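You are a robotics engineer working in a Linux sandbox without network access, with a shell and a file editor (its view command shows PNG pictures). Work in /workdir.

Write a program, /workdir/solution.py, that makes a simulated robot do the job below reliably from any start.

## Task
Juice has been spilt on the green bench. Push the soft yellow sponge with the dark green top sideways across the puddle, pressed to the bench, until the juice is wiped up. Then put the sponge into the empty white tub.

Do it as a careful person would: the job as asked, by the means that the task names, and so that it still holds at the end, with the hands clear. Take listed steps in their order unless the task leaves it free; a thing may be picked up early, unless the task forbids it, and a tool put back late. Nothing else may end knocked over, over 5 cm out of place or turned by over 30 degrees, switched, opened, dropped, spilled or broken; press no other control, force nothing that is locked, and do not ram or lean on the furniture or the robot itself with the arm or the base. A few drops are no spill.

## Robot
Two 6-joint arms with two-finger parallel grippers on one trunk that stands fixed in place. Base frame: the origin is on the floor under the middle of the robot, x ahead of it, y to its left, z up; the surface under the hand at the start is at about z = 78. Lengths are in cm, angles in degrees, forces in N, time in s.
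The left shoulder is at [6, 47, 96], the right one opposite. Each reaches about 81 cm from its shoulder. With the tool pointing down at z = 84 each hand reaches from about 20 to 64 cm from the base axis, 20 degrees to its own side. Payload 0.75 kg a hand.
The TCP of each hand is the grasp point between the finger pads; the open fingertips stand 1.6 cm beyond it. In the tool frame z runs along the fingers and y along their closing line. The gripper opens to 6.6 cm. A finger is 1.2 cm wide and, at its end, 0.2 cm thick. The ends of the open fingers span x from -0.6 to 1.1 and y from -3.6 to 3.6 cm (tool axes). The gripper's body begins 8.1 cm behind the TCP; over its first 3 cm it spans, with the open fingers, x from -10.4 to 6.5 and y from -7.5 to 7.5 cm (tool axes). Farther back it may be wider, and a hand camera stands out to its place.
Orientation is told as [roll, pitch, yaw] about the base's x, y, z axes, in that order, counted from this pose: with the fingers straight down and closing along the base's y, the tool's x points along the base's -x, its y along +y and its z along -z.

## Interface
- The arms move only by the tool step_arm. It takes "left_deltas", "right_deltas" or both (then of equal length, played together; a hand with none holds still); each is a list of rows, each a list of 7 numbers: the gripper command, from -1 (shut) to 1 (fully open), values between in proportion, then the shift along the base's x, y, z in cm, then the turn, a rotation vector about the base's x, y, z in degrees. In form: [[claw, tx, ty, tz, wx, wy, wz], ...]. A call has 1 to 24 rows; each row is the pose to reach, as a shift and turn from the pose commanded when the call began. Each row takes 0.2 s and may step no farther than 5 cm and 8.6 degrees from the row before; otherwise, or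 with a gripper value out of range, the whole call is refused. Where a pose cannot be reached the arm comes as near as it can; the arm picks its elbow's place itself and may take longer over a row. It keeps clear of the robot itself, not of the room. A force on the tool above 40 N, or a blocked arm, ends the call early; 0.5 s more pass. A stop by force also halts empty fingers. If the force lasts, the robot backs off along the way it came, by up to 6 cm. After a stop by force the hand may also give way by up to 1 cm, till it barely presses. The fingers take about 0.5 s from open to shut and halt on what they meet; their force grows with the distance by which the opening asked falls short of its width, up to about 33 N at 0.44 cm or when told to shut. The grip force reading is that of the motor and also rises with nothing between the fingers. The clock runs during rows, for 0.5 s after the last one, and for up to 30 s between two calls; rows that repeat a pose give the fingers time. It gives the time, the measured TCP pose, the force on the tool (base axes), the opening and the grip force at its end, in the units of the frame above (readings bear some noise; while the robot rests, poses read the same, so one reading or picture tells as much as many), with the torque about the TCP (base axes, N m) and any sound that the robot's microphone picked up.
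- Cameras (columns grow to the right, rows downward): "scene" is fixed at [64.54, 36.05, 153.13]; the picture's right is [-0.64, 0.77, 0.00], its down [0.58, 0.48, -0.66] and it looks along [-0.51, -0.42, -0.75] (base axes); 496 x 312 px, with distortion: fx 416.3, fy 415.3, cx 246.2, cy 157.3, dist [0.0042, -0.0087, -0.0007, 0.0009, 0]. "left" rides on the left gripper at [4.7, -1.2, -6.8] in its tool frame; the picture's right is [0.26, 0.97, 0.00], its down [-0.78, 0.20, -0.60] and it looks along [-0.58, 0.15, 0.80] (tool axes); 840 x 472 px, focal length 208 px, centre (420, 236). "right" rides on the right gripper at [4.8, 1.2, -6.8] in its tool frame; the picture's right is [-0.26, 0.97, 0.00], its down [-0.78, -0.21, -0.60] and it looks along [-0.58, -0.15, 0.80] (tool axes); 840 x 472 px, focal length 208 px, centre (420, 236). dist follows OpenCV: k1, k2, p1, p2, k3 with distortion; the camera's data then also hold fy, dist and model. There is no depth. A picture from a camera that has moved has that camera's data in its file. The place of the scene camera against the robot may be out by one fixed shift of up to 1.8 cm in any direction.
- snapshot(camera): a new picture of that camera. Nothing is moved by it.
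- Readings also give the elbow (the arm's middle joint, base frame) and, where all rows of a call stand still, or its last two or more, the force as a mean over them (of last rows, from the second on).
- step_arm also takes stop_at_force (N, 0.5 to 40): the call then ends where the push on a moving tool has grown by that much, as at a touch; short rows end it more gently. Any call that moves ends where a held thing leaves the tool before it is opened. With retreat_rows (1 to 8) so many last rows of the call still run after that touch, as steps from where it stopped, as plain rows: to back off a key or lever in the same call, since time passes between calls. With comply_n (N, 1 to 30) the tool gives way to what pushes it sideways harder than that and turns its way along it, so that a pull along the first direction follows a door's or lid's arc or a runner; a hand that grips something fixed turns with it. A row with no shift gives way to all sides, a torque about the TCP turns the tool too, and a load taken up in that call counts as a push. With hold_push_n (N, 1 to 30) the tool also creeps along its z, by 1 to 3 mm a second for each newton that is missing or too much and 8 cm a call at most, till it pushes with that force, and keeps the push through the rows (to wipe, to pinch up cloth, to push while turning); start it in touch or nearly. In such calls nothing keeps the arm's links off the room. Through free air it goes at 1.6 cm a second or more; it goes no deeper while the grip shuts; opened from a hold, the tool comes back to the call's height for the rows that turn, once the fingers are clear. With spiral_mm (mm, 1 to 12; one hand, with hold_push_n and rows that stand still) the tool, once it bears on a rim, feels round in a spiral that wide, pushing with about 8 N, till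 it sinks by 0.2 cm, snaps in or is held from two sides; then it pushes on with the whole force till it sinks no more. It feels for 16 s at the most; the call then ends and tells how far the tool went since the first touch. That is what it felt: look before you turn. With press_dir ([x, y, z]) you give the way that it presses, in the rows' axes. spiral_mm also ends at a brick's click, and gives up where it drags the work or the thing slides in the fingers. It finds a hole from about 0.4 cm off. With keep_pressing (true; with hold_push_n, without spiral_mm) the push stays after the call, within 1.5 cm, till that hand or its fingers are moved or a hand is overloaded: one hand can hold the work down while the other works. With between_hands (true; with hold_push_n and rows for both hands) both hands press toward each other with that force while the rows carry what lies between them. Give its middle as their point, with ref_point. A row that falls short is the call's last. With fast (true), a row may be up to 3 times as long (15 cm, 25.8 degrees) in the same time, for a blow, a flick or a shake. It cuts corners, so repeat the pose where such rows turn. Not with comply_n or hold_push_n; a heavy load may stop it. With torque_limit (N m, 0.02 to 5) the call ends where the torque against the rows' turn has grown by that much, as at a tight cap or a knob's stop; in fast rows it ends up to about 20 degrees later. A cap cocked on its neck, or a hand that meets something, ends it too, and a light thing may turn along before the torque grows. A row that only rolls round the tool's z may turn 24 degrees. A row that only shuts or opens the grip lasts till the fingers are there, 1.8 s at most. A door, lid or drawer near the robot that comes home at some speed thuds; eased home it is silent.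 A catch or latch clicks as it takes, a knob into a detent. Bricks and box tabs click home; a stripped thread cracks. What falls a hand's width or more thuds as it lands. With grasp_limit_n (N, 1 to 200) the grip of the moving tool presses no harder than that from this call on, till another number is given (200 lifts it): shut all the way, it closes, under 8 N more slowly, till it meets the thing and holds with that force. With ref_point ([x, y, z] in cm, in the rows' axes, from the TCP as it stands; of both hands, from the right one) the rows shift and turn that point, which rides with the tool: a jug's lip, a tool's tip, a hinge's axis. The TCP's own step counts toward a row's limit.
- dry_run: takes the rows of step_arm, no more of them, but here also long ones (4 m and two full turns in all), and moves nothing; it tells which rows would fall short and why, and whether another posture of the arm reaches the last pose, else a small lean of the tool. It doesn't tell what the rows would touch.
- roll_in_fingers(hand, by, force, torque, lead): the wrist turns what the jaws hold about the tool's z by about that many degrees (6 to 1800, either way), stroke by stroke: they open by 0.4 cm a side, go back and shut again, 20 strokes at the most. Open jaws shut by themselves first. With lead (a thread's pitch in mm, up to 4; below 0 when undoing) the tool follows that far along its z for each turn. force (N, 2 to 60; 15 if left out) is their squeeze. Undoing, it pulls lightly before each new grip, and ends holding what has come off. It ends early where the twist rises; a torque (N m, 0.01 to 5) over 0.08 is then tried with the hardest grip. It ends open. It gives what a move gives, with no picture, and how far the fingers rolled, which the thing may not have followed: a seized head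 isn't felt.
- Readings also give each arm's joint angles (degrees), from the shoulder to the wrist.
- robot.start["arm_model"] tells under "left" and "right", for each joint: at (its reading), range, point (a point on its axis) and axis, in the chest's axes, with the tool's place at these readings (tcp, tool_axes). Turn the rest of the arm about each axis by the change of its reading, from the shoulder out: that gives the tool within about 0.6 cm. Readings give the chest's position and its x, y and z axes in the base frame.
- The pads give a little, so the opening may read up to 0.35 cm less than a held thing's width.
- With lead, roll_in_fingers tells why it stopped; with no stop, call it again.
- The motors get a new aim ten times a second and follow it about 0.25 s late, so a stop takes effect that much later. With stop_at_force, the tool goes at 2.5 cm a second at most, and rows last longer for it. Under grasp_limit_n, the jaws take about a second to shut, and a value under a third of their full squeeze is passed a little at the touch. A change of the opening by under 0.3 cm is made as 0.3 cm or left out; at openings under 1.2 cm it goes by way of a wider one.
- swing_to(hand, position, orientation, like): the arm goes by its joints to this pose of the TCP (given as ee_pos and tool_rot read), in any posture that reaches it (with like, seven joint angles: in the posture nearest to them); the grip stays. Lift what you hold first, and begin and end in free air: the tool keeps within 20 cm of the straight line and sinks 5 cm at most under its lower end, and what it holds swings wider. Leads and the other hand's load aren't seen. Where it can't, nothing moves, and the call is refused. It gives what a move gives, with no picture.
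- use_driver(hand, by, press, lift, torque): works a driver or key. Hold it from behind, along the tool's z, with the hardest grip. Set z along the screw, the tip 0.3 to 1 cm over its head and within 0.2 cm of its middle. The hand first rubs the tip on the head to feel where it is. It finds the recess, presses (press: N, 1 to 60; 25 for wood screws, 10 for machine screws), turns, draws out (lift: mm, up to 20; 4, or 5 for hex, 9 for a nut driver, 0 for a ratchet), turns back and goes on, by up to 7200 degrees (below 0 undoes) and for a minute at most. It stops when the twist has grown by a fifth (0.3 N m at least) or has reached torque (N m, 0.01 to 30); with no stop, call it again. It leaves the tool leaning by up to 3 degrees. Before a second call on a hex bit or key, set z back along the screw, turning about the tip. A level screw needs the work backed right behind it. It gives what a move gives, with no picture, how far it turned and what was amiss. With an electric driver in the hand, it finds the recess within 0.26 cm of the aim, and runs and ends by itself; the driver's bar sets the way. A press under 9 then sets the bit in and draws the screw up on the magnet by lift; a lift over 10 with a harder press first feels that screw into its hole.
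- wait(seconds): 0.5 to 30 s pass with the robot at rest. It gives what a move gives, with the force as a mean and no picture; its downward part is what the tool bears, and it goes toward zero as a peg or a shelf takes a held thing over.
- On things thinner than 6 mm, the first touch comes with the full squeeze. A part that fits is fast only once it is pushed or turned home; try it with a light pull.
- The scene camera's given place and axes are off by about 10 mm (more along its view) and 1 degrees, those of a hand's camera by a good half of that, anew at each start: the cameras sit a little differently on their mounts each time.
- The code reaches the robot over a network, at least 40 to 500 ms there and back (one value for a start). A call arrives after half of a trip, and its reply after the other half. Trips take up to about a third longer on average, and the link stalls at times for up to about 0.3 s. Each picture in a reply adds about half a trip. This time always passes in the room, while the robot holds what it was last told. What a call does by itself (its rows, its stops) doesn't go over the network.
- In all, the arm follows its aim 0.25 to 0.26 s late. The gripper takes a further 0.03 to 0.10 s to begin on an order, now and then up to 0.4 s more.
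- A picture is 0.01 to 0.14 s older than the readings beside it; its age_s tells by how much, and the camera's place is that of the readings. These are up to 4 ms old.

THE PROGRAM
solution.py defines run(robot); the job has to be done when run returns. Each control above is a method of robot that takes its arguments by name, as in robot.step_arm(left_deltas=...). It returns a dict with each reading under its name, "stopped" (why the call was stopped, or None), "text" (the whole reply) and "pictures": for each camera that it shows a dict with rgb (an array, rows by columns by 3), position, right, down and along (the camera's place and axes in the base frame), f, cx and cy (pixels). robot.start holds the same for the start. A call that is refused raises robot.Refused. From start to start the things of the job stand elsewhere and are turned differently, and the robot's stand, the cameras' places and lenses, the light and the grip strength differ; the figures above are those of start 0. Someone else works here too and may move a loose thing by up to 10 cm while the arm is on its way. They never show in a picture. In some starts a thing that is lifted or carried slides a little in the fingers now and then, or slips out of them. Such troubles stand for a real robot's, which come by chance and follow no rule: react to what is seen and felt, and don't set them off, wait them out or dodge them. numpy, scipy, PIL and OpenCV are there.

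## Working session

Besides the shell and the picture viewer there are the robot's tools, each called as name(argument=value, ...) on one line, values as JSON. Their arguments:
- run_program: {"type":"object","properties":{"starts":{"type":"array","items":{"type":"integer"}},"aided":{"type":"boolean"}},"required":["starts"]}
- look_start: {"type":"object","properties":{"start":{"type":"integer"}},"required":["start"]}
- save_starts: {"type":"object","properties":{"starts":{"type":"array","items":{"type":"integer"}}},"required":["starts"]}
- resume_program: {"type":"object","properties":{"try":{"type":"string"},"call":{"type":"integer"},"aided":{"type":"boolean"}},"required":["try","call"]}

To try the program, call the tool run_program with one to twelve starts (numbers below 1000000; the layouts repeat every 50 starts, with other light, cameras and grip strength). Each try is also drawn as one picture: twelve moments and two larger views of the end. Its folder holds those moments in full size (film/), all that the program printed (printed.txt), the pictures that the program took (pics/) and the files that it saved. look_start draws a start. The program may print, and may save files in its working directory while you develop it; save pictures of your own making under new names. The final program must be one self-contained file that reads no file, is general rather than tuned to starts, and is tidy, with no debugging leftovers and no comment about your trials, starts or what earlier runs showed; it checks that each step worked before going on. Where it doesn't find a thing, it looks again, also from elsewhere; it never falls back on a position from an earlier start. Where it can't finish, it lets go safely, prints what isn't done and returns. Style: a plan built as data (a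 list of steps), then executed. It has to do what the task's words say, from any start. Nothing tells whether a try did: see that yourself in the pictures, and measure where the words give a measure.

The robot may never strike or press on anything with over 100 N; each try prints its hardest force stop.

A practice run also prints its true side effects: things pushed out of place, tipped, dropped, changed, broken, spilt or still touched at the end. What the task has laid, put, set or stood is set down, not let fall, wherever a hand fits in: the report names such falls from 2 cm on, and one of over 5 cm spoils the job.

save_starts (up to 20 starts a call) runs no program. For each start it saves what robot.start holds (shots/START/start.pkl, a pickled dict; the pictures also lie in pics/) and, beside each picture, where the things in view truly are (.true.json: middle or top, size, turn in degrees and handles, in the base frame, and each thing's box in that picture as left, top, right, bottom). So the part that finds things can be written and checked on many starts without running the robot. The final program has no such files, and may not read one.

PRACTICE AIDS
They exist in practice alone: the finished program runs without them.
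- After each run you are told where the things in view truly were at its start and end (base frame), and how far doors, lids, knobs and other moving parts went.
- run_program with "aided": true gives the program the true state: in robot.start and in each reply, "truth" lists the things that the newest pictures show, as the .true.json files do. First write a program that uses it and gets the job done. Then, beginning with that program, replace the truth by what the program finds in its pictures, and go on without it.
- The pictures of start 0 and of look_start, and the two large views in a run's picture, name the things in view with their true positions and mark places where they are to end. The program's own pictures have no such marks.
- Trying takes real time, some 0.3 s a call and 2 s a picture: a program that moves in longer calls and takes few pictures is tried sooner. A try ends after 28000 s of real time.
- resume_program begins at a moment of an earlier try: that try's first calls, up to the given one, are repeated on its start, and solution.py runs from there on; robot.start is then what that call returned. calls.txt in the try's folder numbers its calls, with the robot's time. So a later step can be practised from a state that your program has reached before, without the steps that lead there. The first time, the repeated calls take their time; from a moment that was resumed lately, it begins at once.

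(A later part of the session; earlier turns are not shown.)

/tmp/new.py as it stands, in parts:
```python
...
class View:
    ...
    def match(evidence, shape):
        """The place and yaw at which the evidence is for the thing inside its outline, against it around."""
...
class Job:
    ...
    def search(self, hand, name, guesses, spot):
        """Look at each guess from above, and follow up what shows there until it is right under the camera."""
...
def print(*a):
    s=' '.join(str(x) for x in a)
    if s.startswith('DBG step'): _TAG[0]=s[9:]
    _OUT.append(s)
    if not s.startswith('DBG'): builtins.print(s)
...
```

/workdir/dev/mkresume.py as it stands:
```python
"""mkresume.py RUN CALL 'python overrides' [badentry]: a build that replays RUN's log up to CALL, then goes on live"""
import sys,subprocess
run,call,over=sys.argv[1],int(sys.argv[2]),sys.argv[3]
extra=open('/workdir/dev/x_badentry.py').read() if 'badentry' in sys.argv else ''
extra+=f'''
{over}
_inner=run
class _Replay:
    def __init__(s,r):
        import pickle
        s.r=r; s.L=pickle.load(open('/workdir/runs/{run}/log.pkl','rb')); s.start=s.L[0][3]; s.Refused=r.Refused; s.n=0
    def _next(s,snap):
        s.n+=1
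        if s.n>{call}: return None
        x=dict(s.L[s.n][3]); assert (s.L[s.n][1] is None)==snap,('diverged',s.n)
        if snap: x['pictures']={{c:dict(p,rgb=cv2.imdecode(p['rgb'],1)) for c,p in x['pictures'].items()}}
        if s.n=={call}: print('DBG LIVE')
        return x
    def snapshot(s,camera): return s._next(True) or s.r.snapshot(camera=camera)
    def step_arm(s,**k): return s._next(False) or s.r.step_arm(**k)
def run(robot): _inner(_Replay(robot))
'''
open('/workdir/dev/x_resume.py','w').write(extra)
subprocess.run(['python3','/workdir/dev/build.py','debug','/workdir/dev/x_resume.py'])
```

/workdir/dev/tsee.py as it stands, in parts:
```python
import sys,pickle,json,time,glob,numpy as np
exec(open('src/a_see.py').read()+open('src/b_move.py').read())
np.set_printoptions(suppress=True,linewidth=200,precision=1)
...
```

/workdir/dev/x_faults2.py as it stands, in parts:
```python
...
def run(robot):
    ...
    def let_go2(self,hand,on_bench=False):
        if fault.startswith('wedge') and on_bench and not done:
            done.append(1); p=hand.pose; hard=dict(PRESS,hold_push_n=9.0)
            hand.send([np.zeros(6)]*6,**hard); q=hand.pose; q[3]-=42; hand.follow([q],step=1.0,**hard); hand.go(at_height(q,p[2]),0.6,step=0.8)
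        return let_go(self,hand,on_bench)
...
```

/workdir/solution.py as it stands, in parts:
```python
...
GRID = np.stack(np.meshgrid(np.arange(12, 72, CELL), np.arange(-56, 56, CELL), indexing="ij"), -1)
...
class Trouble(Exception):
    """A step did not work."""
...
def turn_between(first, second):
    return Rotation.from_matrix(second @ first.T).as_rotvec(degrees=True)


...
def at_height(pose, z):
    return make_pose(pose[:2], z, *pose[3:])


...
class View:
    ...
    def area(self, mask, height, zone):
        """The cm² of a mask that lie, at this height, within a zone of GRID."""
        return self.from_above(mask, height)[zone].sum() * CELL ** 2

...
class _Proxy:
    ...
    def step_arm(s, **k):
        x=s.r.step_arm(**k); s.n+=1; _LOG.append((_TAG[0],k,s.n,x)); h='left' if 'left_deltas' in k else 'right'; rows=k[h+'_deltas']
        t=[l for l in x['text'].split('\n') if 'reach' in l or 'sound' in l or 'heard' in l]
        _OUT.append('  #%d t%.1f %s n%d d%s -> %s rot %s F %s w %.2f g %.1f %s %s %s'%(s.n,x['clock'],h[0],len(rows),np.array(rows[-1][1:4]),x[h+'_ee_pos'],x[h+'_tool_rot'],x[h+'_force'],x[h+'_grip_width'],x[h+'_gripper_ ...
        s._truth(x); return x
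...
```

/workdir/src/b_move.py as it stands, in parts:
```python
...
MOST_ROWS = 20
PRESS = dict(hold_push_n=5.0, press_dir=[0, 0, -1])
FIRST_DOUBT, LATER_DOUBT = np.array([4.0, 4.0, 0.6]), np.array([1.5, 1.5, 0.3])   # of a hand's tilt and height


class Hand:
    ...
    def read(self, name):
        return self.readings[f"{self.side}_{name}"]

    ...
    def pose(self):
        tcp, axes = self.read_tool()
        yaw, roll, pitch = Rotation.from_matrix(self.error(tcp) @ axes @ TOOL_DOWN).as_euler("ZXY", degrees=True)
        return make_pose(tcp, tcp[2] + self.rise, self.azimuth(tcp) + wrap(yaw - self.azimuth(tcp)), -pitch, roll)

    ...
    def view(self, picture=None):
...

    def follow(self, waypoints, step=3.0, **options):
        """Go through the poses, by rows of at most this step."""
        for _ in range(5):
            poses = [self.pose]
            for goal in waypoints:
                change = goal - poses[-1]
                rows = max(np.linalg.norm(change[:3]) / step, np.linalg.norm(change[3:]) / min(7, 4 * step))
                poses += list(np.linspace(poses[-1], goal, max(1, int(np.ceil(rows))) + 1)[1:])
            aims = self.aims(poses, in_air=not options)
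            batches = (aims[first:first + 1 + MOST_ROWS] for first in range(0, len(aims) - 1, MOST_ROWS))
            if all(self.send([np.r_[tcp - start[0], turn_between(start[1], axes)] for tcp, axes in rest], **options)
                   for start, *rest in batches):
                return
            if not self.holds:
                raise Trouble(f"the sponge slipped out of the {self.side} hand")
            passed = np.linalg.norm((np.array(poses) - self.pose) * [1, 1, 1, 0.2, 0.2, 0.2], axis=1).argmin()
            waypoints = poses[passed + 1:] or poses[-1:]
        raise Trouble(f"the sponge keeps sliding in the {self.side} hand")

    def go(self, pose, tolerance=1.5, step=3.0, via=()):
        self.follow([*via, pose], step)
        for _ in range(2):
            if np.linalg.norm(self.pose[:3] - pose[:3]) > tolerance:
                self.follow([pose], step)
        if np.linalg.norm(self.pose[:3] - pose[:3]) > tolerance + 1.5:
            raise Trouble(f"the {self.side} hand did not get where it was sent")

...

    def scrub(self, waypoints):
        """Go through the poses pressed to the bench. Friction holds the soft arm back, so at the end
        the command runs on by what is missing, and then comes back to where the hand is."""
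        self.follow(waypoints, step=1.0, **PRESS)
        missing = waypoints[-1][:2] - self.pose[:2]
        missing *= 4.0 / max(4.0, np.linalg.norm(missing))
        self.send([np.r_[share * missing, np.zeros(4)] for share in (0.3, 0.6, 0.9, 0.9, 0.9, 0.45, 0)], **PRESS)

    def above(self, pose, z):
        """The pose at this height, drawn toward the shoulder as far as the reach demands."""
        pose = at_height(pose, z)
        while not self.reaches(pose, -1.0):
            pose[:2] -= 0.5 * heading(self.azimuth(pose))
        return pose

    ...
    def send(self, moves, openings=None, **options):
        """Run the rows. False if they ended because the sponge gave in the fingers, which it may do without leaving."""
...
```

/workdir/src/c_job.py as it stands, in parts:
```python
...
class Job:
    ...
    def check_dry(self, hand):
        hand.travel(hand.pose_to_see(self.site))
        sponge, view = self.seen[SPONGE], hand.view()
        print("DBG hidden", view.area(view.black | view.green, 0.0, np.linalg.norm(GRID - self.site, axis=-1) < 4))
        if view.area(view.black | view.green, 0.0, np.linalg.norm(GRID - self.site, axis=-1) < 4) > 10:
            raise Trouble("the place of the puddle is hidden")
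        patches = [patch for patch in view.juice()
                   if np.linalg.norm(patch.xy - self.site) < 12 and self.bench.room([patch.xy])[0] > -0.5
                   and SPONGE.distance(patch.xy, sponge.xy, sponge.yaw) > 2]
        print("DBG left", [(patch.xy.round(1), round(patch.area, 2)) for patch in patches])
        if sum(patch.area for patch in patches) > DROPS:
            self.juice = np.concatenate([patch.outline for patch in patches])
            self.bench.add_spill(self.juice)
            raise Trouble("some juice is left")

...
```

```bash
cd /workdir && python3 - <<'E'
import pickle,numpy as np,glob,re,collections
cnt=collections.Counter(); 
for f in sorted(glob.glob('runs/0[23]*/trace.txt')):
    lines=[l for l in open(f) if re.match(r'\s+#\d+ t',l)]
    s=''
    for l in lines:
        P=' P ' in l; st='held thing' in l
        if P:
            m=re.search(r'stopped in row (\d+)',l)
            s+=('['+m.group(1)+']') if st else 'p'
        elif st: s+='X'
        else: s+='.' if not s.endswith('.') else ''
    print(f.split('/')[1],s)
E
grep -v "true tub" runs/032_start46/trace.txt | sed -n '/#35 /,/#47 /p' | cut -c1-170;  grep -v "true tub" runs/032_start46/trace.txt | sed -n '/#83 /,/#99 /p' | cut -c1-170
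```

```text
020_start12 .X.pppp.X.
020_start27 .pppppp.
021_start12 .ppp[16]p.
021_start27 .pppppp.
021_start64 .
021_start75 .
022_start12 .ppp[15]p.X.
022_start27 .pppppp.
022_start64 .ppppp.
022_start75 .X.pppppp.X.XXX.
023_start75 .
024_start12 .
025_start50 .X.X.ppppp.X.
025_start53 .X.X.pppppp.X.X.
025_start54 .X.ppppp.X.
025_start56 .XX.pppppp.X.
025_start58 .pppppp.
025_start60 .XX.X.pppppp.pppppp.XX.X.
025_start65 .pp.ppp[18]p.
025_start66 .X.ppppp.X.
027_start35 .ppppp.
027_start52 .X.pppppp.X.
027_start76 .X.pppp[20]p.XX.
027_start85 .X.ppppp.
029_start46 .X.pppppp.
029_start48 .ppppp.
030_start48 .
031_start35 .X.X.ppppp[12][3]pp.
031_start41 .X.ppppp[13]pp.
031_start46 .XX.ppppppp.X.
031_start48 .ppppppp.
031_start62 .XX.ppppppp.XX.
031_start77 .X.X.pp[7]ppppp.
032_start41 .X.ppppp[13]pp.
032_start46 .[6][1][3][3][2][2]XX.p[4]p.XX.ppp[10]pp[12][3][2][3][3]X.X.ppppppp.X.
032_start48 .ppppppp.pp.
032_start77 .ppppp[11][2]pp.X.
  #35 t41.0 r n6 d[0. 0. 0.] -> [52.16, -2.66, 80.83] rot [-0.9, -18.3, 51.5] F [8.9, 7.3, 2.0] w 3.97 g 6.5 P stopped in row 6 (right hand): the held thing left the tool
      true sponge [53.0, -1.7, 79.6] top 81.2 corners [[47.9, -2.8, 78.4], [52.5, -6.9, 78.4], [58.2, -0.4, 78.3], [53.6, 3.7, 78.3]]
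  #36 snap left
      true sponge [53.0, -1.7, 79.6] top 81.2 corners [[47.9, -2.8, 78.4], [52.5, -6.9, 78.4], [58.2, -0.4, 78.3], [53.6, 3.7, 78.3]]
DBG watch left Sighting(shape=Shape(name='white tub', length=16.6, width=12.55, corner=2.6, top=5.45, skirt=0.6, band=1.7), xy=array([32.32, 11.11]), yaw=np.float64(108.2
DBG stroke [51.89 -2.91 43.36  4.04] 50.817987761403835 18.0
  #37 t42.0 r n12 d[-8.8  6.7  0. ] -> [52.12, -2.72, 80.98] rot [-0.8, -17.9, 51.5] F [-17.0, -15.5, 0.6] w 3.94 g 6.3 P stopped in row 1 (right hand): the held thing le
      true sponge [53.0, -1.7, 79.7] top 81.3 corners [[47.9, -2.8, 78.5], [52.5, -6.9, 78.5], [58.2, -0.4, 78.4], [53.6, 3.7, 78.4]]
  #38 t43.0 r n20 d[-8.76  6.76 -0.15] -> [52.11, -2.68, 80.79] rot [-0.6, -18.2, 51.0] F [-5.5, -6.0, -1.3] w 4.02 g 6.0 P stopped in row 3 (right hand): the held thing 
      true sponge [53.0, -1.7, 79.6] top 81.2 corners [[47.9, -2.8, 78.3], [52.5, -6.9, 78.4], [58.2, -0.4, 78.4], [53.6, 3.7, 78.3]]
  #39 t44.1 r n20 d[-8.75  6.72  0.04] -> [52.06, -2.73, 80.94] rot [-0.6, -17.9, 51.4] F [6.8, 7.7, 1.5] w 4.02 g 6.4 P stopped in row 3 (right hand): the held thing lef
      true sponge [52.9, -1.7, 79.6] top 81.3 corners [[47.9, -2.8, 78.4], [52.5, -6.9, 78.4], [58.2, -0.4, 78.4], [53.6, 3.7, 78.4]]
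  #40 t44.9 r n20 d[-8.7   6.77 -0.11] -> [52.08, -2.73, 80.96] rot [-0.6, -18.0, 51.2] F [8.3, 8.0, 2.1] w 4.00 g 6.1 P stopped in row 2 (right hand): the held thing lef
      true sponge [53.0, -1.7, 79.6] top 81.3 corners [[47.9, -2.8, 78.4], [52.5, -6.9, 78.4], [58.2, -0.4, 78.4], [53.6, 3.7, 78.4]]
  #41 t45.8 r n20 d[-8.72  6.77 -0.13] -> [52.11, -2.7, 80.98] rot [-0.7, -18.1, 51.2] F [11.0, 11.8, 1.1] w 4.00 g 5.8 P stopped in row 2 (right hand): the held thing le
      true sponge [53.0, -1.7, 79.6] top 81.3 corners [[47.9, -2.7, 78.4], [52.5, -6.9, 78.4], [58.2, -0.4, 78.3], [53.6, 3.7, 78.3]]
Could not wipe the juice up: the sponge keeps sliding in the right hand.
  #42 t46.9 l n3 d[0. 0. 0.] -> [29.89, 31.04, 101.71] rot [-1.6, -1.1, 0.0] F [1.5, -1.5, 3.4] w 4.72 g 0.0  stopped in row 2 (right hand): the held thing left the tool;
      true sponge [53.0, -1.7, 79.7] top 81.3 corners [[47.9, -2.7, 78.4], [52.5, -6.9, 78.4], [58.2, -0.4, 78.3], [53.6, 3.7, 78.3]]
  #43 t47.8 l n2 d[0. 0. 0.] -> [29.88, 31.02, 101.7] rot [-1.7, -1.1, 0.0] F [2.2, -2.0, 2.9] w 3.81 g 0.0  stopped in row 1 (right hand): the held thing left the tool; 
      true sponge [52.9, -1.7, 79.7] top 81.3 corners [[47.9, -2.7, 78.4], [52.5, -6.9, 78.5], [58.2, -0.4, 78.4], [53.6, 3.7, 78.4]]
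  #44 t48.7 l n2 d[0. 0. 0.] -> [29.88, 31.02, 101.69] rot [-1.7, -1.1, 0.0] F [2.2, -2.0, 2.5] w 3.81 g 0.1   
      true sponge [52.9, -1.7, 79.7] top 81.3 corners [[47.9, -2.7, 78.5], [52.5, -6.9, 78.5], [58.2, -0.4, 78.4], [53.6, 3.7, 78.4]]
  #45 t50.1 l n3 d[0. 0. 0.] -> [29.93, 31.03, 101.68] rot [-1.6, -1.2, 0.0] F [3.6, -1.1, 3.0] w 6.59 g 0.1   
      true sponge [52.9, -1.7, 79.7] top 81.3 corners [[47.9, -2.7, 78.5], [52.5, -6.9, 78.5], [58.2, -0.4, 78.4], [53.6, 3.7, 78.4]]
  #46 t53.9 r n16 d[-16.61 -19.8    3.25] -> [35.46, -22.22, 84.75] rot [-1.3, -16.0, 44.7] F [11.1, 10.6, -4.1] w 3.78 g 5.2   
      true sponge [36.4, -21.4, 83.1] top 84.9 corners [[31.2, -21.8, 82.0], [35.4, -26.5, 82.0], [41.7, -20.8, 81.7], [37.7, -16.1, 84.2]]
  #47 t55.5 r n5 d[-0.42 -0.32 -4.72] -> [35.28, -22.32, 81.33] rot [-0.3, -16.0, 44.0] F [2.5, 2.5, 7.2] w 3.78 g 6.6   
  #83 snap left
      true sponge [53.1, -1.7, 79.6] top 81.3 corners [[48.2, -2.9, 78.3], [52.6, -6.8, 78.3], [58.4, -0.4, 78.4], [53.8, 3.7, 78.4]]
DBG watch left Sighting(shape=Shape(name='white tub', length=16.6, width=12.55, corner=2.6, top=5.45, skirt=0.6, band=1.7), xy=array([32.39, 11.09]), yaw=np.float64(108.2
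DBG stroke [51.93 -2.86 43.4   4.09] 50.817987761403835 18.0
  #84 t103.2 r n12 d[-8.8   6.87  0.02] -> [45.42, 2.75, 79.85] rot [-2.4, -18.0, 50.5] F [-1.0, -16.2, 9.5] w 4.00 g 10.0 P  
      true sponge [46.4, 3.8, 79.6] top 81.3 corners [[41.5, 2.6, 80.5], [45.8, -1.3, 78.3], [51.7, 5.1, 78.5], [47.2, 9.2, 78.4]]
  #85 t105.7 r n7 d[-0.  0.  0.] -> [44.38, 3.59, 79.83] rot [-1.9, -18.1, 50.9] F [10.9, 7.3, 10.6] w 3.94 g 8.1 P  
      true sponge [45.4, 4.7, 79.6] top 81.3 corners [[40.4, 3.4, 80.5], [44.7, -0.4, 78.3], [50.6, 6.0, 78.4], [46.1, 10.1, 78.4]]
  #86 snap left
      true sponge [45.4, 4.7, 79.6] top 81.3 corners [[40.4, 3.4, 80.5], [44.7, -0.4, 78.3], [50.6, 6.0, 78.4], [46.1, 10.1, 78.4]]
DBG watch left Sighting(shape=Shape(name='white tub', length=16.6, width=12.55, corner=2.6, top=5.45, skirt=0.6, band=1.7), xy=array([32.25, 11.08]), yaw=np.float64(108.2
DBG stroke [44.63  6.39 53.55 -0.87] 50.817987761403835 26.0
  #87 t108.6 r n15 d[ 9.12 -4.42 -0.05] -> [45.36, 5.46, 79.79] rot [1.3, -24.6, 52.2] F [6.4, 9.3, 1.5] w 3.97 g 6.7 P stopped in row 10 (right hand): the held thing lef
      true sponge [46.2, 6.7, 79.7] top 81.5 corners [[41.4, 5.1, 78.2], [45.6, 1.6, 80.3], [51.4, 8.0, 81.0], [46.7, 12.1, 78.7]]
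  #88 t111.4 r n11 d[ 8.19 -6.33  0.04] -> [52.33, 0.96, 79.73] rot [0.4, -27.2, 51.3] F [-25.4, -15.9, 9.2] w 3.94 g 9.2 P  
      true sponge [53.2, 2.2, 79.7] top 81.7 corners [[48.3, 0.9, 78.3], [52.5, -2.9, 80.2], [58.5, 3.7, 78.7], [53.9, 7.7, 78.9]]
  #89 t113.3 r n7 d[ 0. -0.  0.] -> [53.04, 0.29, 79.75] rot [0.4, -27.2, 51.1] F [-23.5, -17.8, 9.9] w 3.89 g 7.6 P  
      true sponge [54.0, 1.6, 79.8] top 81.8 corners [[49.1, 0.3, 78.3], [53.2, -3.6, 80.2], [59.2, 3.0, 78.7], [54.6, 7.0, 79.0]]
  #90 snap left
      true sponge [54.0, 1.6, 79.8] top 81.8 corners [[49.1, 0.3, 78.3], [53.2, -3.6, 80.2], [59.2, 3.0, 78.7], [54.6, 7.0, 79.0]]
DBG watch left Sighting(shape=Shape(name='white tub', length=16.6, width=12.55, corner=2.6, top=5.45, skirt=0.6, band=1.7), xy=array([32.36, 11.1 ]), yaw=np.float64(108.2
DBG stroke [50.56 -4.54 42.81  1.78] 50.817987761403835 16.0
  #91 t116.5 r n16 d[-10.23   1.49   0.  ] -> [50.36, -3.59, 79.87] rot [-2.2, -17.0, 49.4] F [-13.5, -12.3, 0.5] w 4.02 g 6.8 P stopped in row 12 (right hand): the held 
      true sponge [51.4, -2.4, 79.7] top 81.5 corners [[46.4, -3.7, 80.5], [50.4, -7.4, 80.7], [56.7, -1.2, 78.6], [52.3, 3.0, 78.6]]
  #92 t117.5 r n18 d[-7.55  5.37 -0.12] -> [50.47, -3.84, 79.9] rot [-1.1, -16.7, 50.2] F [0.3, -0.4, 1.7] w 4.00 g 7.3 P stopped in row 3 (right hand): the held thing le
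      true sponge [51.5, -2.6, 79.7] top 81.4 corners [[46.5, -4.0, 80.6], [50.6, -7.7, 80.6], [56.7, -1.3, 78.5], [52.2, 2.7, 78.5]]
  #93 t118.4 r n18 d[-7.66  5.62 -0.15] -> [50.51, -3.86, 79.93] rot [-1.0, -16.7, 50.2] F [-2.5, -2.1, 1.3] w 4.00 g 6.7 P stopped in row 2 (right hand): the held thing 
      true sponge [51.5, -2.7, 79.7] top 81.4 corners [[46.6, -4.0, 80.7], [50.6, -7.7, 80.7], [56.7, -1.4, 78.5], [52.2, 2.7, 78.5]]
  #94 t119.5 r n18 d[-7.7   5.64 -0.18] -> [50.43, -3.93, 79.93] rot [-1.0, -16.5, 51.1] F [11.1, 11.0, 1.2] w 4.02 g 7.0 P stopped in row 3 (right hand): the held thing 
      true sponge [51.4, -2.7, 79.7] top 81.4 corners [[46.5, -4.1, 80.7], [50.6, -7.8, 80.7], [56.6, -1.3, 78.5], [52.1, 2.7, 78.5]]
  #95 t120.5 r n18 d[-7.62  5.71 -0.18] -> [50.34, -4.08, 79.94] rot [-0.8, -15.9, 50.9] F [-12.6, -12.7, -1.0] w 4.00 g 6.4 P stopped in row 3 (right hand): the held thi
      true sponge [51.3, -2.8, 79.7] top 81.4 corners [[46.4, -4.3, 80.7], [50.5, -7.9, 80.7], [56.6, -1.5, 78.5], [52.0, 2.5, 78.6]]
Could not wipe the juice up: the sponge keeps sliding in the right hand.
  #96 t121.8 l n3 d[0. 0. 0.] -> [29.9, 31.0, 101.62] rot [-1.8, -1.3, -0.2] F [2.7, -1.0, 2.7] w 4.70 g 0.0  stopped in row 2 (right hand): the held thing left the tool;
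      true sponge [51.4, -2.8, 79.7] top 81.4 corners [[46.5, -4.2, 80.8], [50.5, -7.8, 80.7], [56.6, -1.5, 78.5], [52.0, 2.6, 78.6]]
  #97 t122.8 l n2 d[0. 0. 0.] -> [29.88, 30.98, 101.61] rot [-1.9, -1.2, -0.1] F [2.4, -1.5, 3.1] w 3.81 g 0.1   
      true sponge [51.4, -2.8, 79.7] top 81.4 corners [[46.6, -4.2, 80.8], [50.6, -7.8, 80.8], [56.6, -1.4, 78.4], [52.1, 2.6, 78.5]]
  #98 t124.1 l n3 d[0. 0. 0.] -> [29.9, 30.95, 101.6] rot [-1.8, -1.4, -0.2] F [2.4, -2.6, 3.0] w 6.59 g 0.1   
      true sponge [51.4, -2.8, 79.7] top 81.4 corners [[46.5, -4.2, 80.8], [50.6, -7.8, 80.7], [56.6, -1.4, 78.4], [52.1, 2.6, 78.5]]
  #99 t127.5 r n14 d[-15.72 -17.32   3.7 ] -> [34.98, -21.25, 83.96] rot [-2.3, -16.0, 3.6] F [10.7, 11.3, -3.7] w 3.89 g 6.8   
```

```bash
cd /workdir && cat > dev/exp_stop.py <<'E'
import sys
V=sys.argv[1]
open('/workdir/solution.py','w').write('''
import numpy as np
V=%r
def run(robot):
    r=robot.start; p=np.array(r['right_ee_pos']); goal=p[:2]+[-8.5,6.5]; op=3.8; z0=p[2]
    for k in range(8):
        p=np.array(r['right_ee_pos']); d=goal-p[:2]; n=max(1,int(np.ceil(np.linalg.norm(d))))
        if V=='tight' : op=3.4
        dive={'plain':-1.5,'dive':-1.2}.get(V,0.0)
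        rows=[[2*op/6.6-1,*(d*(i+1)/n),dive,0,0,0] for i in range(n)]
        o={} if V=='plain' else dict(hold_push_n=5.0,press_dir=[0,0,-1])
        r=robot.step_arm(right_deltas=[[float(x) for x in row] for row in rows],**o)
        print(k,r['right_ee_pos'],r['right_force'],r['right_grip_width'],r['right_gripper_force'],(r['stopped'] or '')[:20])
        if not r['stopped']: break
'''%V)
E
python3 dev/exp_stop.py more
```

```text
(no output)
```

resume_program(try="032_start46", call=37)

```text
start 46: the program ran to its end; ended at 46 s after 2 calls; force stops 0; side effects: sponge is still touched; picture: runs/033_start46/film.png
truly, at the start (base frame, cm): sponge middle [36.8, -22.3, 79.6]; spare tub middle [30.6, 12.0, 80.7], turned -76.0 degrees; rubber stamp middle [54.0, -15.0, 81.9], turned -90.0 degrees; ink pad middle [54.6, -29.0, 78.9], turned 90.0 degrees; ink pad lid middle [62.0, -29.0, 79.5], turned to 180.0 degrees (shut 0.0, open 180.0); white paper scrap middle [59.5, 14.5, 78.1], its own corners [[63.5, 13.6, 78.0], [61.4, 18.1, 78.0], [55.5, 15.4, 78.0], [57.6, 10.9, 78.0]], 100% lying open; hinge lug middle [59.0, 23.1, 79.8], turned 178.0 degrees; hinge lug middle [58.1, 27.4, 80.3], turned -43.0 degrees
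truly, at the end (base frame, cm): sponge middle [48.0, 3.1, 79.6]; spare tub middle [30.6, 12.0, 80.7], turned -76.0 degrees; white paper scrap middle [59.5, 14.5, 78.1], its own corners [[63.5, 13.6, 78.0], [61.4, 18.1, 78.0], [55.5, 15.4, 78.0], [57.6, 10.9, 78.0]], 100% lying open; rubber stamp middle [54.0, -15.0, 81.9], turned -90.0 degrees; hinge lug middle [59.0, 23.1, 79.8], turned 178.0 degrees; hinge lug middle [59.7, 24.7, 79.8], turned 20.0 degrees; white paper scrap middle [67.8, 17.8, 78.1], its own corners [[70.4, 15.8, 78.0], [68.6, 21.0, 78.0], [65.2, 19.8, 78.0], [67.0, 14.6, 78.0]], 100% lying open; hinge lug middle [63.3, 23.0, 79.4], turned 173.0 degrees; hinge lug middle [58.1, 27.4, 80.3], turned -43.0 degrees; hinge lug middle [63.1, 25.2, 79.4], turned 167.0 degrees; blue divider board middle [75.8, -1.2, 78.7], turned 85.0 degrees; hinge lug middle [63.8, 27.2, 79.4], turned -37.0 degrees; hinge lug middle [58.8, 29.7, 79.6], turned -165.0 degrees; brown paper strip middle [74.2, 15.9, 78.1], its own corners [[77.6, 14.7, 78.0], [77.5, 17.3, 78.0], [70.7, 17.1, 78.0], [70.8, 14.5, 78.0]], 100% lying open; hinge lug middle [59.4, 30.1, 79.2], turned -164.0 degrees; turquoise parts tub middle [59.7, 30.8, 81.7], turned 82.0 degrees
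truly, parts that move: ink pad lid turns from 0 (shut) to 180 (open) degrees: 180 at the start, 180 to 180 on the way, 180 at the end
0 [52.07, -2.59, 80.89] [-4.2, -3.6, 0.0] 3.94 6.2 stopped in row 3 (ri
1 [46.67, 2.44, 80.32] [21.4, 9.2, 9.1] 3.89 8.2
```

```bash
cd /workdir && python3 dev/exp_stop.py dive
```

```text
(no output)
```

resume_program(try="032_start46", call=37)

```text
start 46: the program ran to its end; ended at 46 s after 2 calls; force stops 0; side effects: sponge is still touched; picture: runs/034_start46/film.png
truly, at the start (base frame, cm): sponge middle [36.8, -22.3, 79.6]; spare tub middle [30.6, 12.0, 80.7], turned -76.0 degrees; rubber stamp middle [54.0, -15.0, 81.9], turned -90.0 degrees; ink pad middle [54.6, -29.0, 78.9], turned 90.0 degrees; ink pad lid middle [62.0, -29.0, 79.5], turned to 180.0 degrees (shut 0.0, open 180.0); white paper scrap middle [59.5, 14.5, 78.1], its own corners [[63.5, 13.6, 78.0], [61.4, 18.1, 78.0], [55.5, 15.4, 78.0], [57.6, 10.9, 78.0]], 100% lying open; hinge lug middle [59.0, 23.1, 79.8], turned 178.0 degrees; hinge lug middle [58.1, 27.4, 80.3], turned -43.0 degrees
truly, at the end (base frame, cm): sponge middle [48.0, 3.2, 79.6]; spare tub middle [30.6, 12.0, 80.7], turned -76.0 degrees; white paper scrap middle [59.5, 14.5, 78.1], its own corners [[63.5, 13.6, 78.0], [61.4, 18.1, 78.0], [55.5, 15.4, 78.0], [57.6, 10.9, 78.0]], 100% lying open; rubber stamp middle [54.0, -15.0, 81.9], turned -90.0 degrees; hinge lug middle [59.0, 22.7, 79.5], turned 93.0 degrees; hinge lug middle [60.6, 22.3, 79.7], turned 99.0 degrees; hinge lug middle [59.0, 23.1, 79.8], turned 178.0 degrees; hinge lug middle [63.1, 21.8, 78.6], turned 111.0 degrees; hinge lug middle [62.2, 23.5, 78.5], turned 28.0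 degrees; hinge lug middle [59.7, 24.7, 79.8], turned 20.0 degrees; white paper scrap middle [67.8, 17.8, 78.1], its own corners [[70.4, 15.8, 78.0], [68.6, 21.0, 78.0], [65.2, 19.8, 78.0], [67.0, 14.6, 78.0]], 100% lying open; hinge lug middle [63.3, 23.0, 79.4], turned 173.0 degrees; hinge lug middle [58.9, 27.6, 78.6], turned 169.0 degrees; hinge lug middle [63.1, 25.2, 79.4], turned 167.0 degrees; blue divider board middle [75.8, -1.2, 78.7], turned 85.0 degrees; hinge lug middle [63.8, 27.2, 79.4], turned -37.0 degrees
truly, parts that move: ink pad lid turns from 0 (shut) to 180 (open) degrees: 180 at the start, 180 to 180 on the way, 180 at the end
0 [52.13, -2.55, 80.68] [-11.1, -10.5, -0.3] 3.97 6.5 stopped in row 3 (ri
1 [46.68, 2.46, 80.33] [19.3, 6.6, 8.9] 3.92 8.1
```

resume_program(try="032_start46", call=92)

```text
start 46: the program ran to its end; ended at 130 s after 8 calls; force stops 0; side effects: sponge is still touched; picture: runs/035_start46/film.png
truly, at the start (base frame, cm): sponge middle [36.8, -22.3, 79.6]; spare tub middle [30.6, 12.0, 80.7], turned -76.0 degrees; rubber stamp middle [54.0, -15.0, 81.9], turned -90.0 degrees; ink pad middle [54.6, -29.0, 78.9], turned 90.0 degrees; ink pad lid middle [62.0, -29.0, 79.5], turned to 180.0 degrees (shut 0.0, open 180.0); white paper scrap middle [59.5, 14.5, 78.1], its own corners [[63.5, 13.6, 78.0], [61.4, 18.1, 78.0], [55.5, 15.4, 78.0], [57.6, 10.9, 78.0]], 100% lying open; hinge lug middle [59.0, 23.1, 79.8], turned 178.0 degrees; hinge lug middle [58.1, 27.4, 80.3], turned -43.0 degrees
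truly, at the end (base frame, cm): sponge middle [49.5, 0.7, 80.1]; spare tub middle [30.6, 12.0, 80.7], turned -76.0 degrees; rubber stamp middle [54.0, -15.0, 81.9], turned -90.0 degrees; white paper scrap middle [59.5, 14.5, 78.1], its own corners [[63.5, 13.6, 78.0], [61.4, 18.1, 78.0], [55.5, 15.4, 78.0], [57.6, 10.9, 78.0]], 100% lying open; hinge lug middle [59.0, 22.7, 79.5], turned 93.0 degrees; hinge lug middle [60.6, 22.3, 79.7], turned 99.0 degrees; hinge lug middle [59.0, 23.1, 79.8], turned 178.0 degrees; hinge lug middle [63.1, 21.8, 78.6], turned 111.0 degrees; hinge lug middle [62.2, 23.5, 78.5], turned 28.0 degrees; hinge lug middle [59.7, 24.7, 79.8], turned 20.0 degrees; blue divider board middle [75.8, -1.2, 78.7], turned 85.0 degrees; hinge lug middle [63.3, 23.0, 79.4], turned 173.0 degrees; ink pad middle [54.6, -29.0, 78.9], turned 90.0 degrees; hinge lug middle [63.1, 25.2, 79.4], turned 167.0 degrees; hinge lug middle [58.9, 27.6, 78.6], turned 169.0 degrees; blue divider board middle [78.5, -0.5, 78.4], turned 92.0 degrees
truly, parts that move: ink pad lid turns from 0 (shut) to 180 (open) degrees: 180 at the start, 180 to 180 on the way, 180 at the end
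0 [50.42, -3.66, 79.79] [-9.3, -8.5, -1.5] 3.97 6.7 stopped in row 2 (ri
1 [50.01, -3.1, 79.85] [-12.8, -12.3, 0.6] 3.92 7.7 stopped in row 6 (ri
2 [49.7, -2.59, 79.86] [-12.5, -12.2, 0.4] 3.92 7.0 stopped in row 6 (ri
3 [49.57, -2.16, 79.94] [-12.8, -14.3, 0.5] 3.89 7.5 stopped in row 6 (ri
4 [49.24, -1.5, 79.95] [-6.4, -7.3, 1.4] 3.92 7.5 stopped in row 6 (ri
5 [49.19, -1.37, 80.04] [-11.9, -14.4, 0.3] 3.89 7.0 stopped in row 5 (ri
6 [48.65, -0.6, 80.02] [-5.1, -6.2, -0.2] 3.92 6.8 stopped in row 6 (ri
7 [48.27, -0.25, 80.01] [-10.5, -12.4, 3.6] 3.92 7.4 stopped in row 5 (ri
```

```bash
cd /workdir && ls runs/035_start46 runs/035_start46/film runs/035_start46/pics | head -60; python3 dev/exp_stop.py plain
```

```text
runs/035_start46:
calls.txt
film
film.png
printed.txt
solution.py

runs/035_start46/film:
00_41s.png
01_47s.png
02_59s.png
03_65s.png
04_70s.png
05_77s.png
06_87s.png
07_96s.png
08_103s.png
09_111s.png
10_125s.png
11_130s.pngls: cannot access 'runs/035_start46/pics': No such file or directory
```

View /workdir/runs/035_start46/film.png

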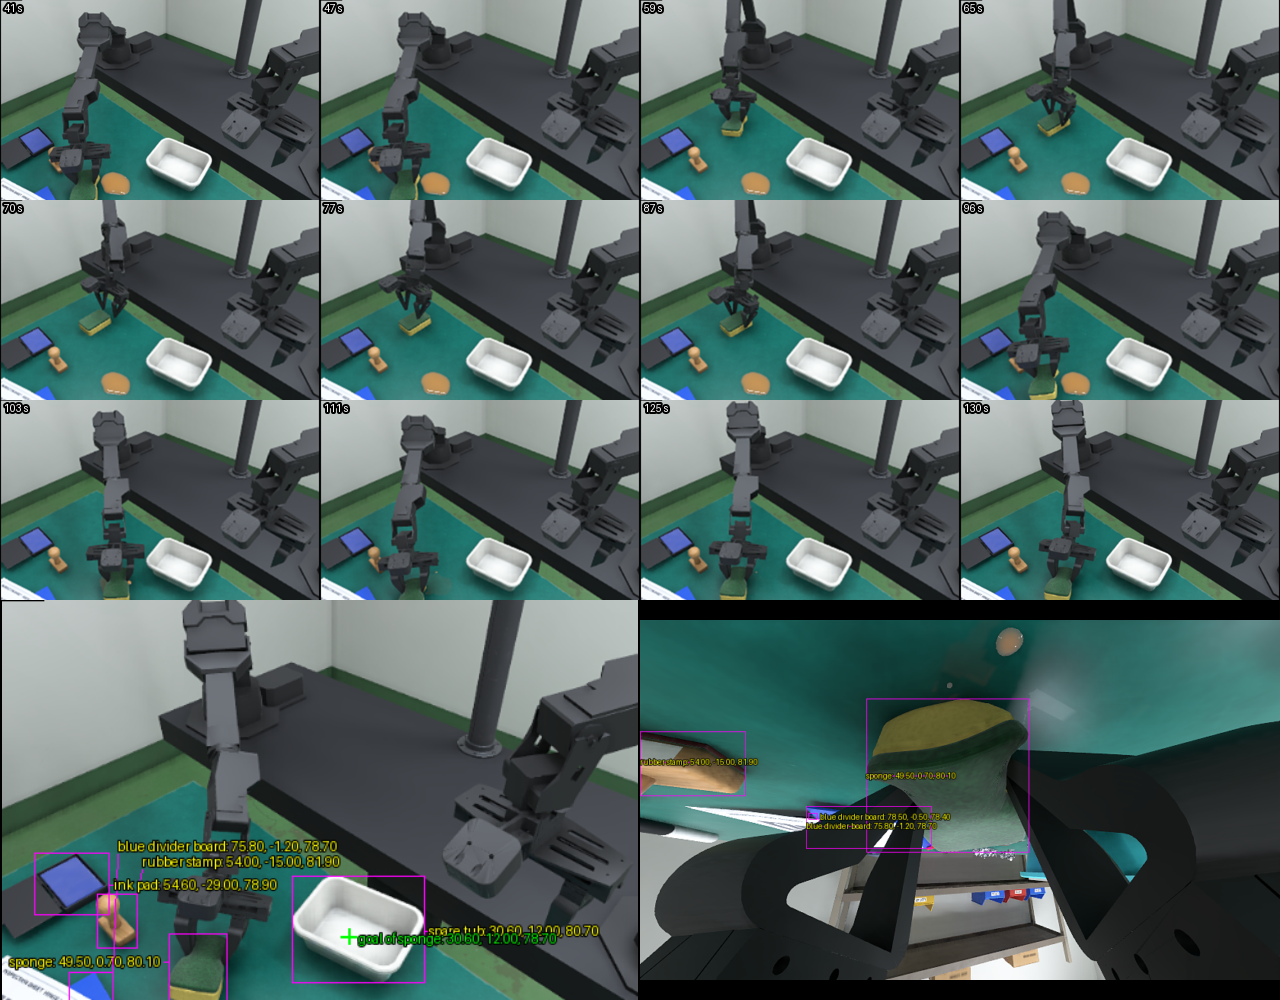

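resume_program(try="032_start46", call=92)

```text
start 46: the program ran to its end; ended at 122 s after 2 calls; force stops 0; side effects: sponge is still touched; picture: runs/036_start46/film.png
truly, at the start (base frame, cm): sponge middle [36.8, -22.3, 79.6]; spare tub middle [30.6, 12.0, 80.7], turned -76.0 degrees; rubber stamp middle [54.0, -15.0, 81.9], turned -90.0 degrees; ink pad middle [54.6, -29.0, 78.9], turned 90.0 degrees; ink pad lid middle [62.0, -29.0, 79.5], turned to 180.0 degrees (shut 0.0, open 180.0); white paper scrap middle [59.5, 14.5, 78.1], its own corners [[63.5, 13.6, 78.0], [61.4, 18.1, 78.0], [55.5, 15.4, 78.0], [57.6, 10.9, 78.0]], 100% lying open; hinge lug middle [59.0, 23.1, 79.8], turned 178.0 degrees; hinge lug middle [58.1, 27.4, 80.3], turned -43.0 degrees
truly, at the end (base frame, cm): sponge middle [45.0, 3.1, 79.7]; spare tub middle [30.6, 12.0, 80.7], turned -76.0 degrees; rubber stamp middle [54.0, -15.0, 81.9], turned -90.0 degrees; white paper scrap middle [59.5, 14.5, 78.1], its own corners [[63.5, 13.6, 78.0], [61.4, 18.1, 78.0], [55.5, 15.4, 78.0], [57.6, 10.9, 78.0]], 100% lying open; hinge lug middle [59.0, 22.7, 79.5], turned 93.0 degrees; hinge lug middle [60.6, 22.3, 79.7], turned 99.0 degrees; hinge lug middle [59.0, 23.1, 79.8], turned 178.0 degrees; hinge lug middle [63.1, 21.8, 78.6], turned 111.0 degrees; hinge lug middle [59.7, 24.7, 79.8], turned 20.0 degrees; hinge lug middle [62.2, 23.5, 78.5], turned 28.0 degrees; white paper scrap middle [67.8, 17.8, 78.1], its own corners [[70.4, 15.8, 78.0], [68.6, 21.0, 78.0], [65.2, 19.8, 78.0], [67.0, 14.6, 78.0]], 100% lying open; hinge lug middle [63.3, 23.0, 79.4], turned 173.0 degrees; hinge lug middle [58.9, 27.6, 78.6], turned 169.0 degrees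; hinge lug middle [63.1, 25.2, 79.4], turned 167.0 degrees; hinge lug middle [63.8, 27.2, 79.4], turned -37.0 degrees; blue divider board middle [75.8, -1.2, 78.7], turned 85.0 degrees
truly, parts that move: ink pad lid turns from 0 (shut) to 180 (open) degrees: 180 at the start, 180 to 180 on the way, 180 at the end
0 [50.43, -3.39, 79.78] [-10.5, -11.0, 0.0] 3.73 8.2 stopped in row 2 (ri
1 [43.93, 2.0, 79.76] [11.3, 2.9, 7.1] 3.86 5.6
```

```bash
cd /workdir && python3 dev/exp_stop.py tight
```

```text
(no output)
```

resume_program(try="032_start46", call=92)

```text
start 46: the program ran to its end; ended at 122 s after 2 calls; force stops 0; side effects: sponge is still touched; picture: runs/037_start46/film.png
truly, at the start (base frame, cm): sponge middle [36.8, -22.3, 79.6]; spare tub middle [30.6, 12.0, 80.7], turned -76.0 degrees; rubber stamp middle [54.0, -15.0, 81.9], turned -90.0 degrees; ink pad middle [54.6, -29.0, 78.9], turned 90.0 degrees; ink pad lid middle [62.0, -29.0, 79.5], turned to 180.0 degrees (shut 0.0, open 180.0); white paper scrap middle [59.5, 14.5, 78.1], its own corners [[63.5, 13.6, 78.0], [61.4, 18.1, 78.0], [55.5, 15.4, 78.0], [57.6, 10.9, 78.0]], 100% lying open; hinge lug middle [59.0, 23.1, 79.8], turned 178.0 degrees; hinge lug middle [58.1, 27.4, 80.3], turned -43.0 degrees
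truly, at the end (base frame, cm): sponge middle [45.3, 3.0, 79.7]; spare tub middle [30.6, 12.0, 80.7], turned -76.0 degrees; rubber stamp middle [54.0, -15.0, 81.9], turned -90.0 degrees; white paper scrap middle [59.5, 14.5, 78.1], its own corners [[63.5, 13.6, 78.0], [61.4, 18.1, 78.0], [55.5, 15.4, 78.0], [57.6, 10.9, 78.0]], 100% lying open; hinge lug middle [59.0, 22.7, 79.5], turned 93.0 degrees; hinge lug middle [60.6, 22.3, 79.7], turned 99.0 degrees; hinge lug middle [59.0, 23.1, 79.8], turned 178.0 degrees; hinge lug middle [63.1, 21.8, 78.6], turned 111.0 degrees; hinge lug middle [59.7, 24.7, 79.8], turned 20.0 degrees; hinge lug middle [62.2, 23.5, 78.5], turned 28.0 degrees; white paper scrap middle [67.8, 17.8, 78.1], its own corners [[70.4, 15.8, 78.0], [68.6, 21.0, 78.0], [65.2, 19.8, 78.0], [67.0, 14.6, 78.0]], 100% lying open; hinge lug middle [63.3, 23.0, 79.4], turned 173.0 degrees; hinge lug middle [58.9, 27.6, 78.6], turned 169.0 degrees; hinge lug middle [63.1, 25.2, 79.4], turned 167.0 degrees; hinge lug middle [63.8, 27.2, 79.4], turned -37.0 degrees; blue divider board middle [75.8, -1.2, 78.7], turned 85.0 degrees
truly, parts that move: ink pad lid turns from 0 (shut) to 180 (open) degrees: 180 at the start, 180 to 180 on the way, 180 at the end
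0 [50.39, -3.67, 79.99] [-14.9, -13.8, -0.4] 3.27 9.6 stopped in row 2 (ri
1 [44.27, 1.92, 79.74] [19.5, 12.2, 10.9] 3.51 8.0
```

```bash
cd /workdir && python3 - <<'E'
p='src/b_move.py'; s=open(p).read()
a=s.index('    def follow(self'); b=s.index('    def go(self')
s=s[:a]+'''    def attempt(self, waypoints, step, in_air, **options):
        """Go through the poses, by rows of at most this step. Returns the way that is left after a stop."""
        poses = [self.pose]
        for goal in waypoints:
            change = goal - poses[-1]
            rows = max(np.linalg.norm(change[:3]) / step, np.linalg.norm(change[3:]) / min(7, 4 * step))
            poses += list(np.linspace(poses[-1], goal, max(1, int(np.ceil(rows))) + 1)[1:])
        aims = self.aims(poses, in_air)
        batches = (aims[first:first + 1 + MOST_ROWS] for first in range(0, len(aims) - 1, MOST_ROWS))
        if all(self.send([np.r_[tcp - start[0], turn_between(start[1], axes)] for tcp, axes in rest], **options)
               for start, *rest in batches):
            return []
        if not self.holds:
            raise Trouble(f"the sponge slipped out of the {self.side} hand")
        passed = np.linalg.norm((np.array(poses) - self.pose) * [1, 1, 1, 0.2, 0.2, 0.2], axis=1).argmin()
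        return poses[passed + 1:] or poses[-1:]

    def follow(self, waypoints, step=3.0, in_air=True):
        for _ in range(7):
            waypoints = self.attempt(waypoints, step, in_air)
            if not waypoints:
                return
        raise Trouble(f"the sponge keeps sliding in the {self.side} hand")

'''+s[b:]
a=s.index('    def scrub(self'); b=s.index('    def above(self')
s=s[:a]+'''    def scrub(self, waypoints):
        """Go through the poses pressed to the bench. A stop takes the push off; aiming low restores it at once.
        Friction holds the soft arm back, so at the end the command runs on by what is missing, and then returns."""
        left = self.attempt(waypoints, 1.0, False, **PRESS)
        if left:
            self.follow([at_height(pose, self.pose[2] - PRESS_DEPTH) for pose in left], 1.0, in_air=False)
        missing = waypoints[-1][:2] - self.pose[:2]
        missing *= 4.0 / max(4.0, np.linalg.norm(missing))
        self.send([np.r_[share * missing, np.zeros(4)] for share in (0.3, 0.6, 0.9, 0.9, 0.9, 0.45, 0)], **PRESS)

'''+s[b:]
s=s.replace('''PRESS = dict(hold_push_n=5.0, press_dir=[0, 0, -1])
''','''PRESS = dict(hold_push_n=5.0, press_dir=[0, 0, -1])
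PRESS_DEPTH = 1.5               # an aim this far under the hand presses about as hard
''')
open(p,'w').write(s)
p='src/c_job.py'; s=open(p).read()
s=s.replace('''        print("DBG hidden", view.area(view.black | view.green, 0.0, np.linalg.norm(GRID - self.site, axis=-1) < 4))
        if view.area(view.black | view.green, 0.0, np.linalg.norm(GRID - self.site, axis=-1) < 4) > 10:
''','''        hidden = view.area(view.black | view.green, 0.0, np.linalg.norm(GRID - self.site, axis=-1) < 4)
        print("DBG hidden", hidden)
        if hidden > 10:
''')
open(p,'w').write(s)
p='dev/x_faults2.py'; s=open(p).read()
s=s.replace("hand.follow([q],step=1.0,**hard)","hand.attempt([q],1.0,False,**hard)")
open(p,'w').write(s)
E
python3 dev/mkresume.py 032_start46 34 '' ; tail -30 solution.py | head -5; python3 dev/build.py debug dev/x_faults2.py
```

```text
1201 lines
np.set_printoptions(suppress=True, linewidth=220, precision=2)
_run, _LOG, _OUT, _TAG = run, [], [], ['start']
def print(*a):
    s=' '.join(str(x) for x in a)
    if s.startswith('DBG step'): _TAG[0]=s[9:]
1239 lines
```

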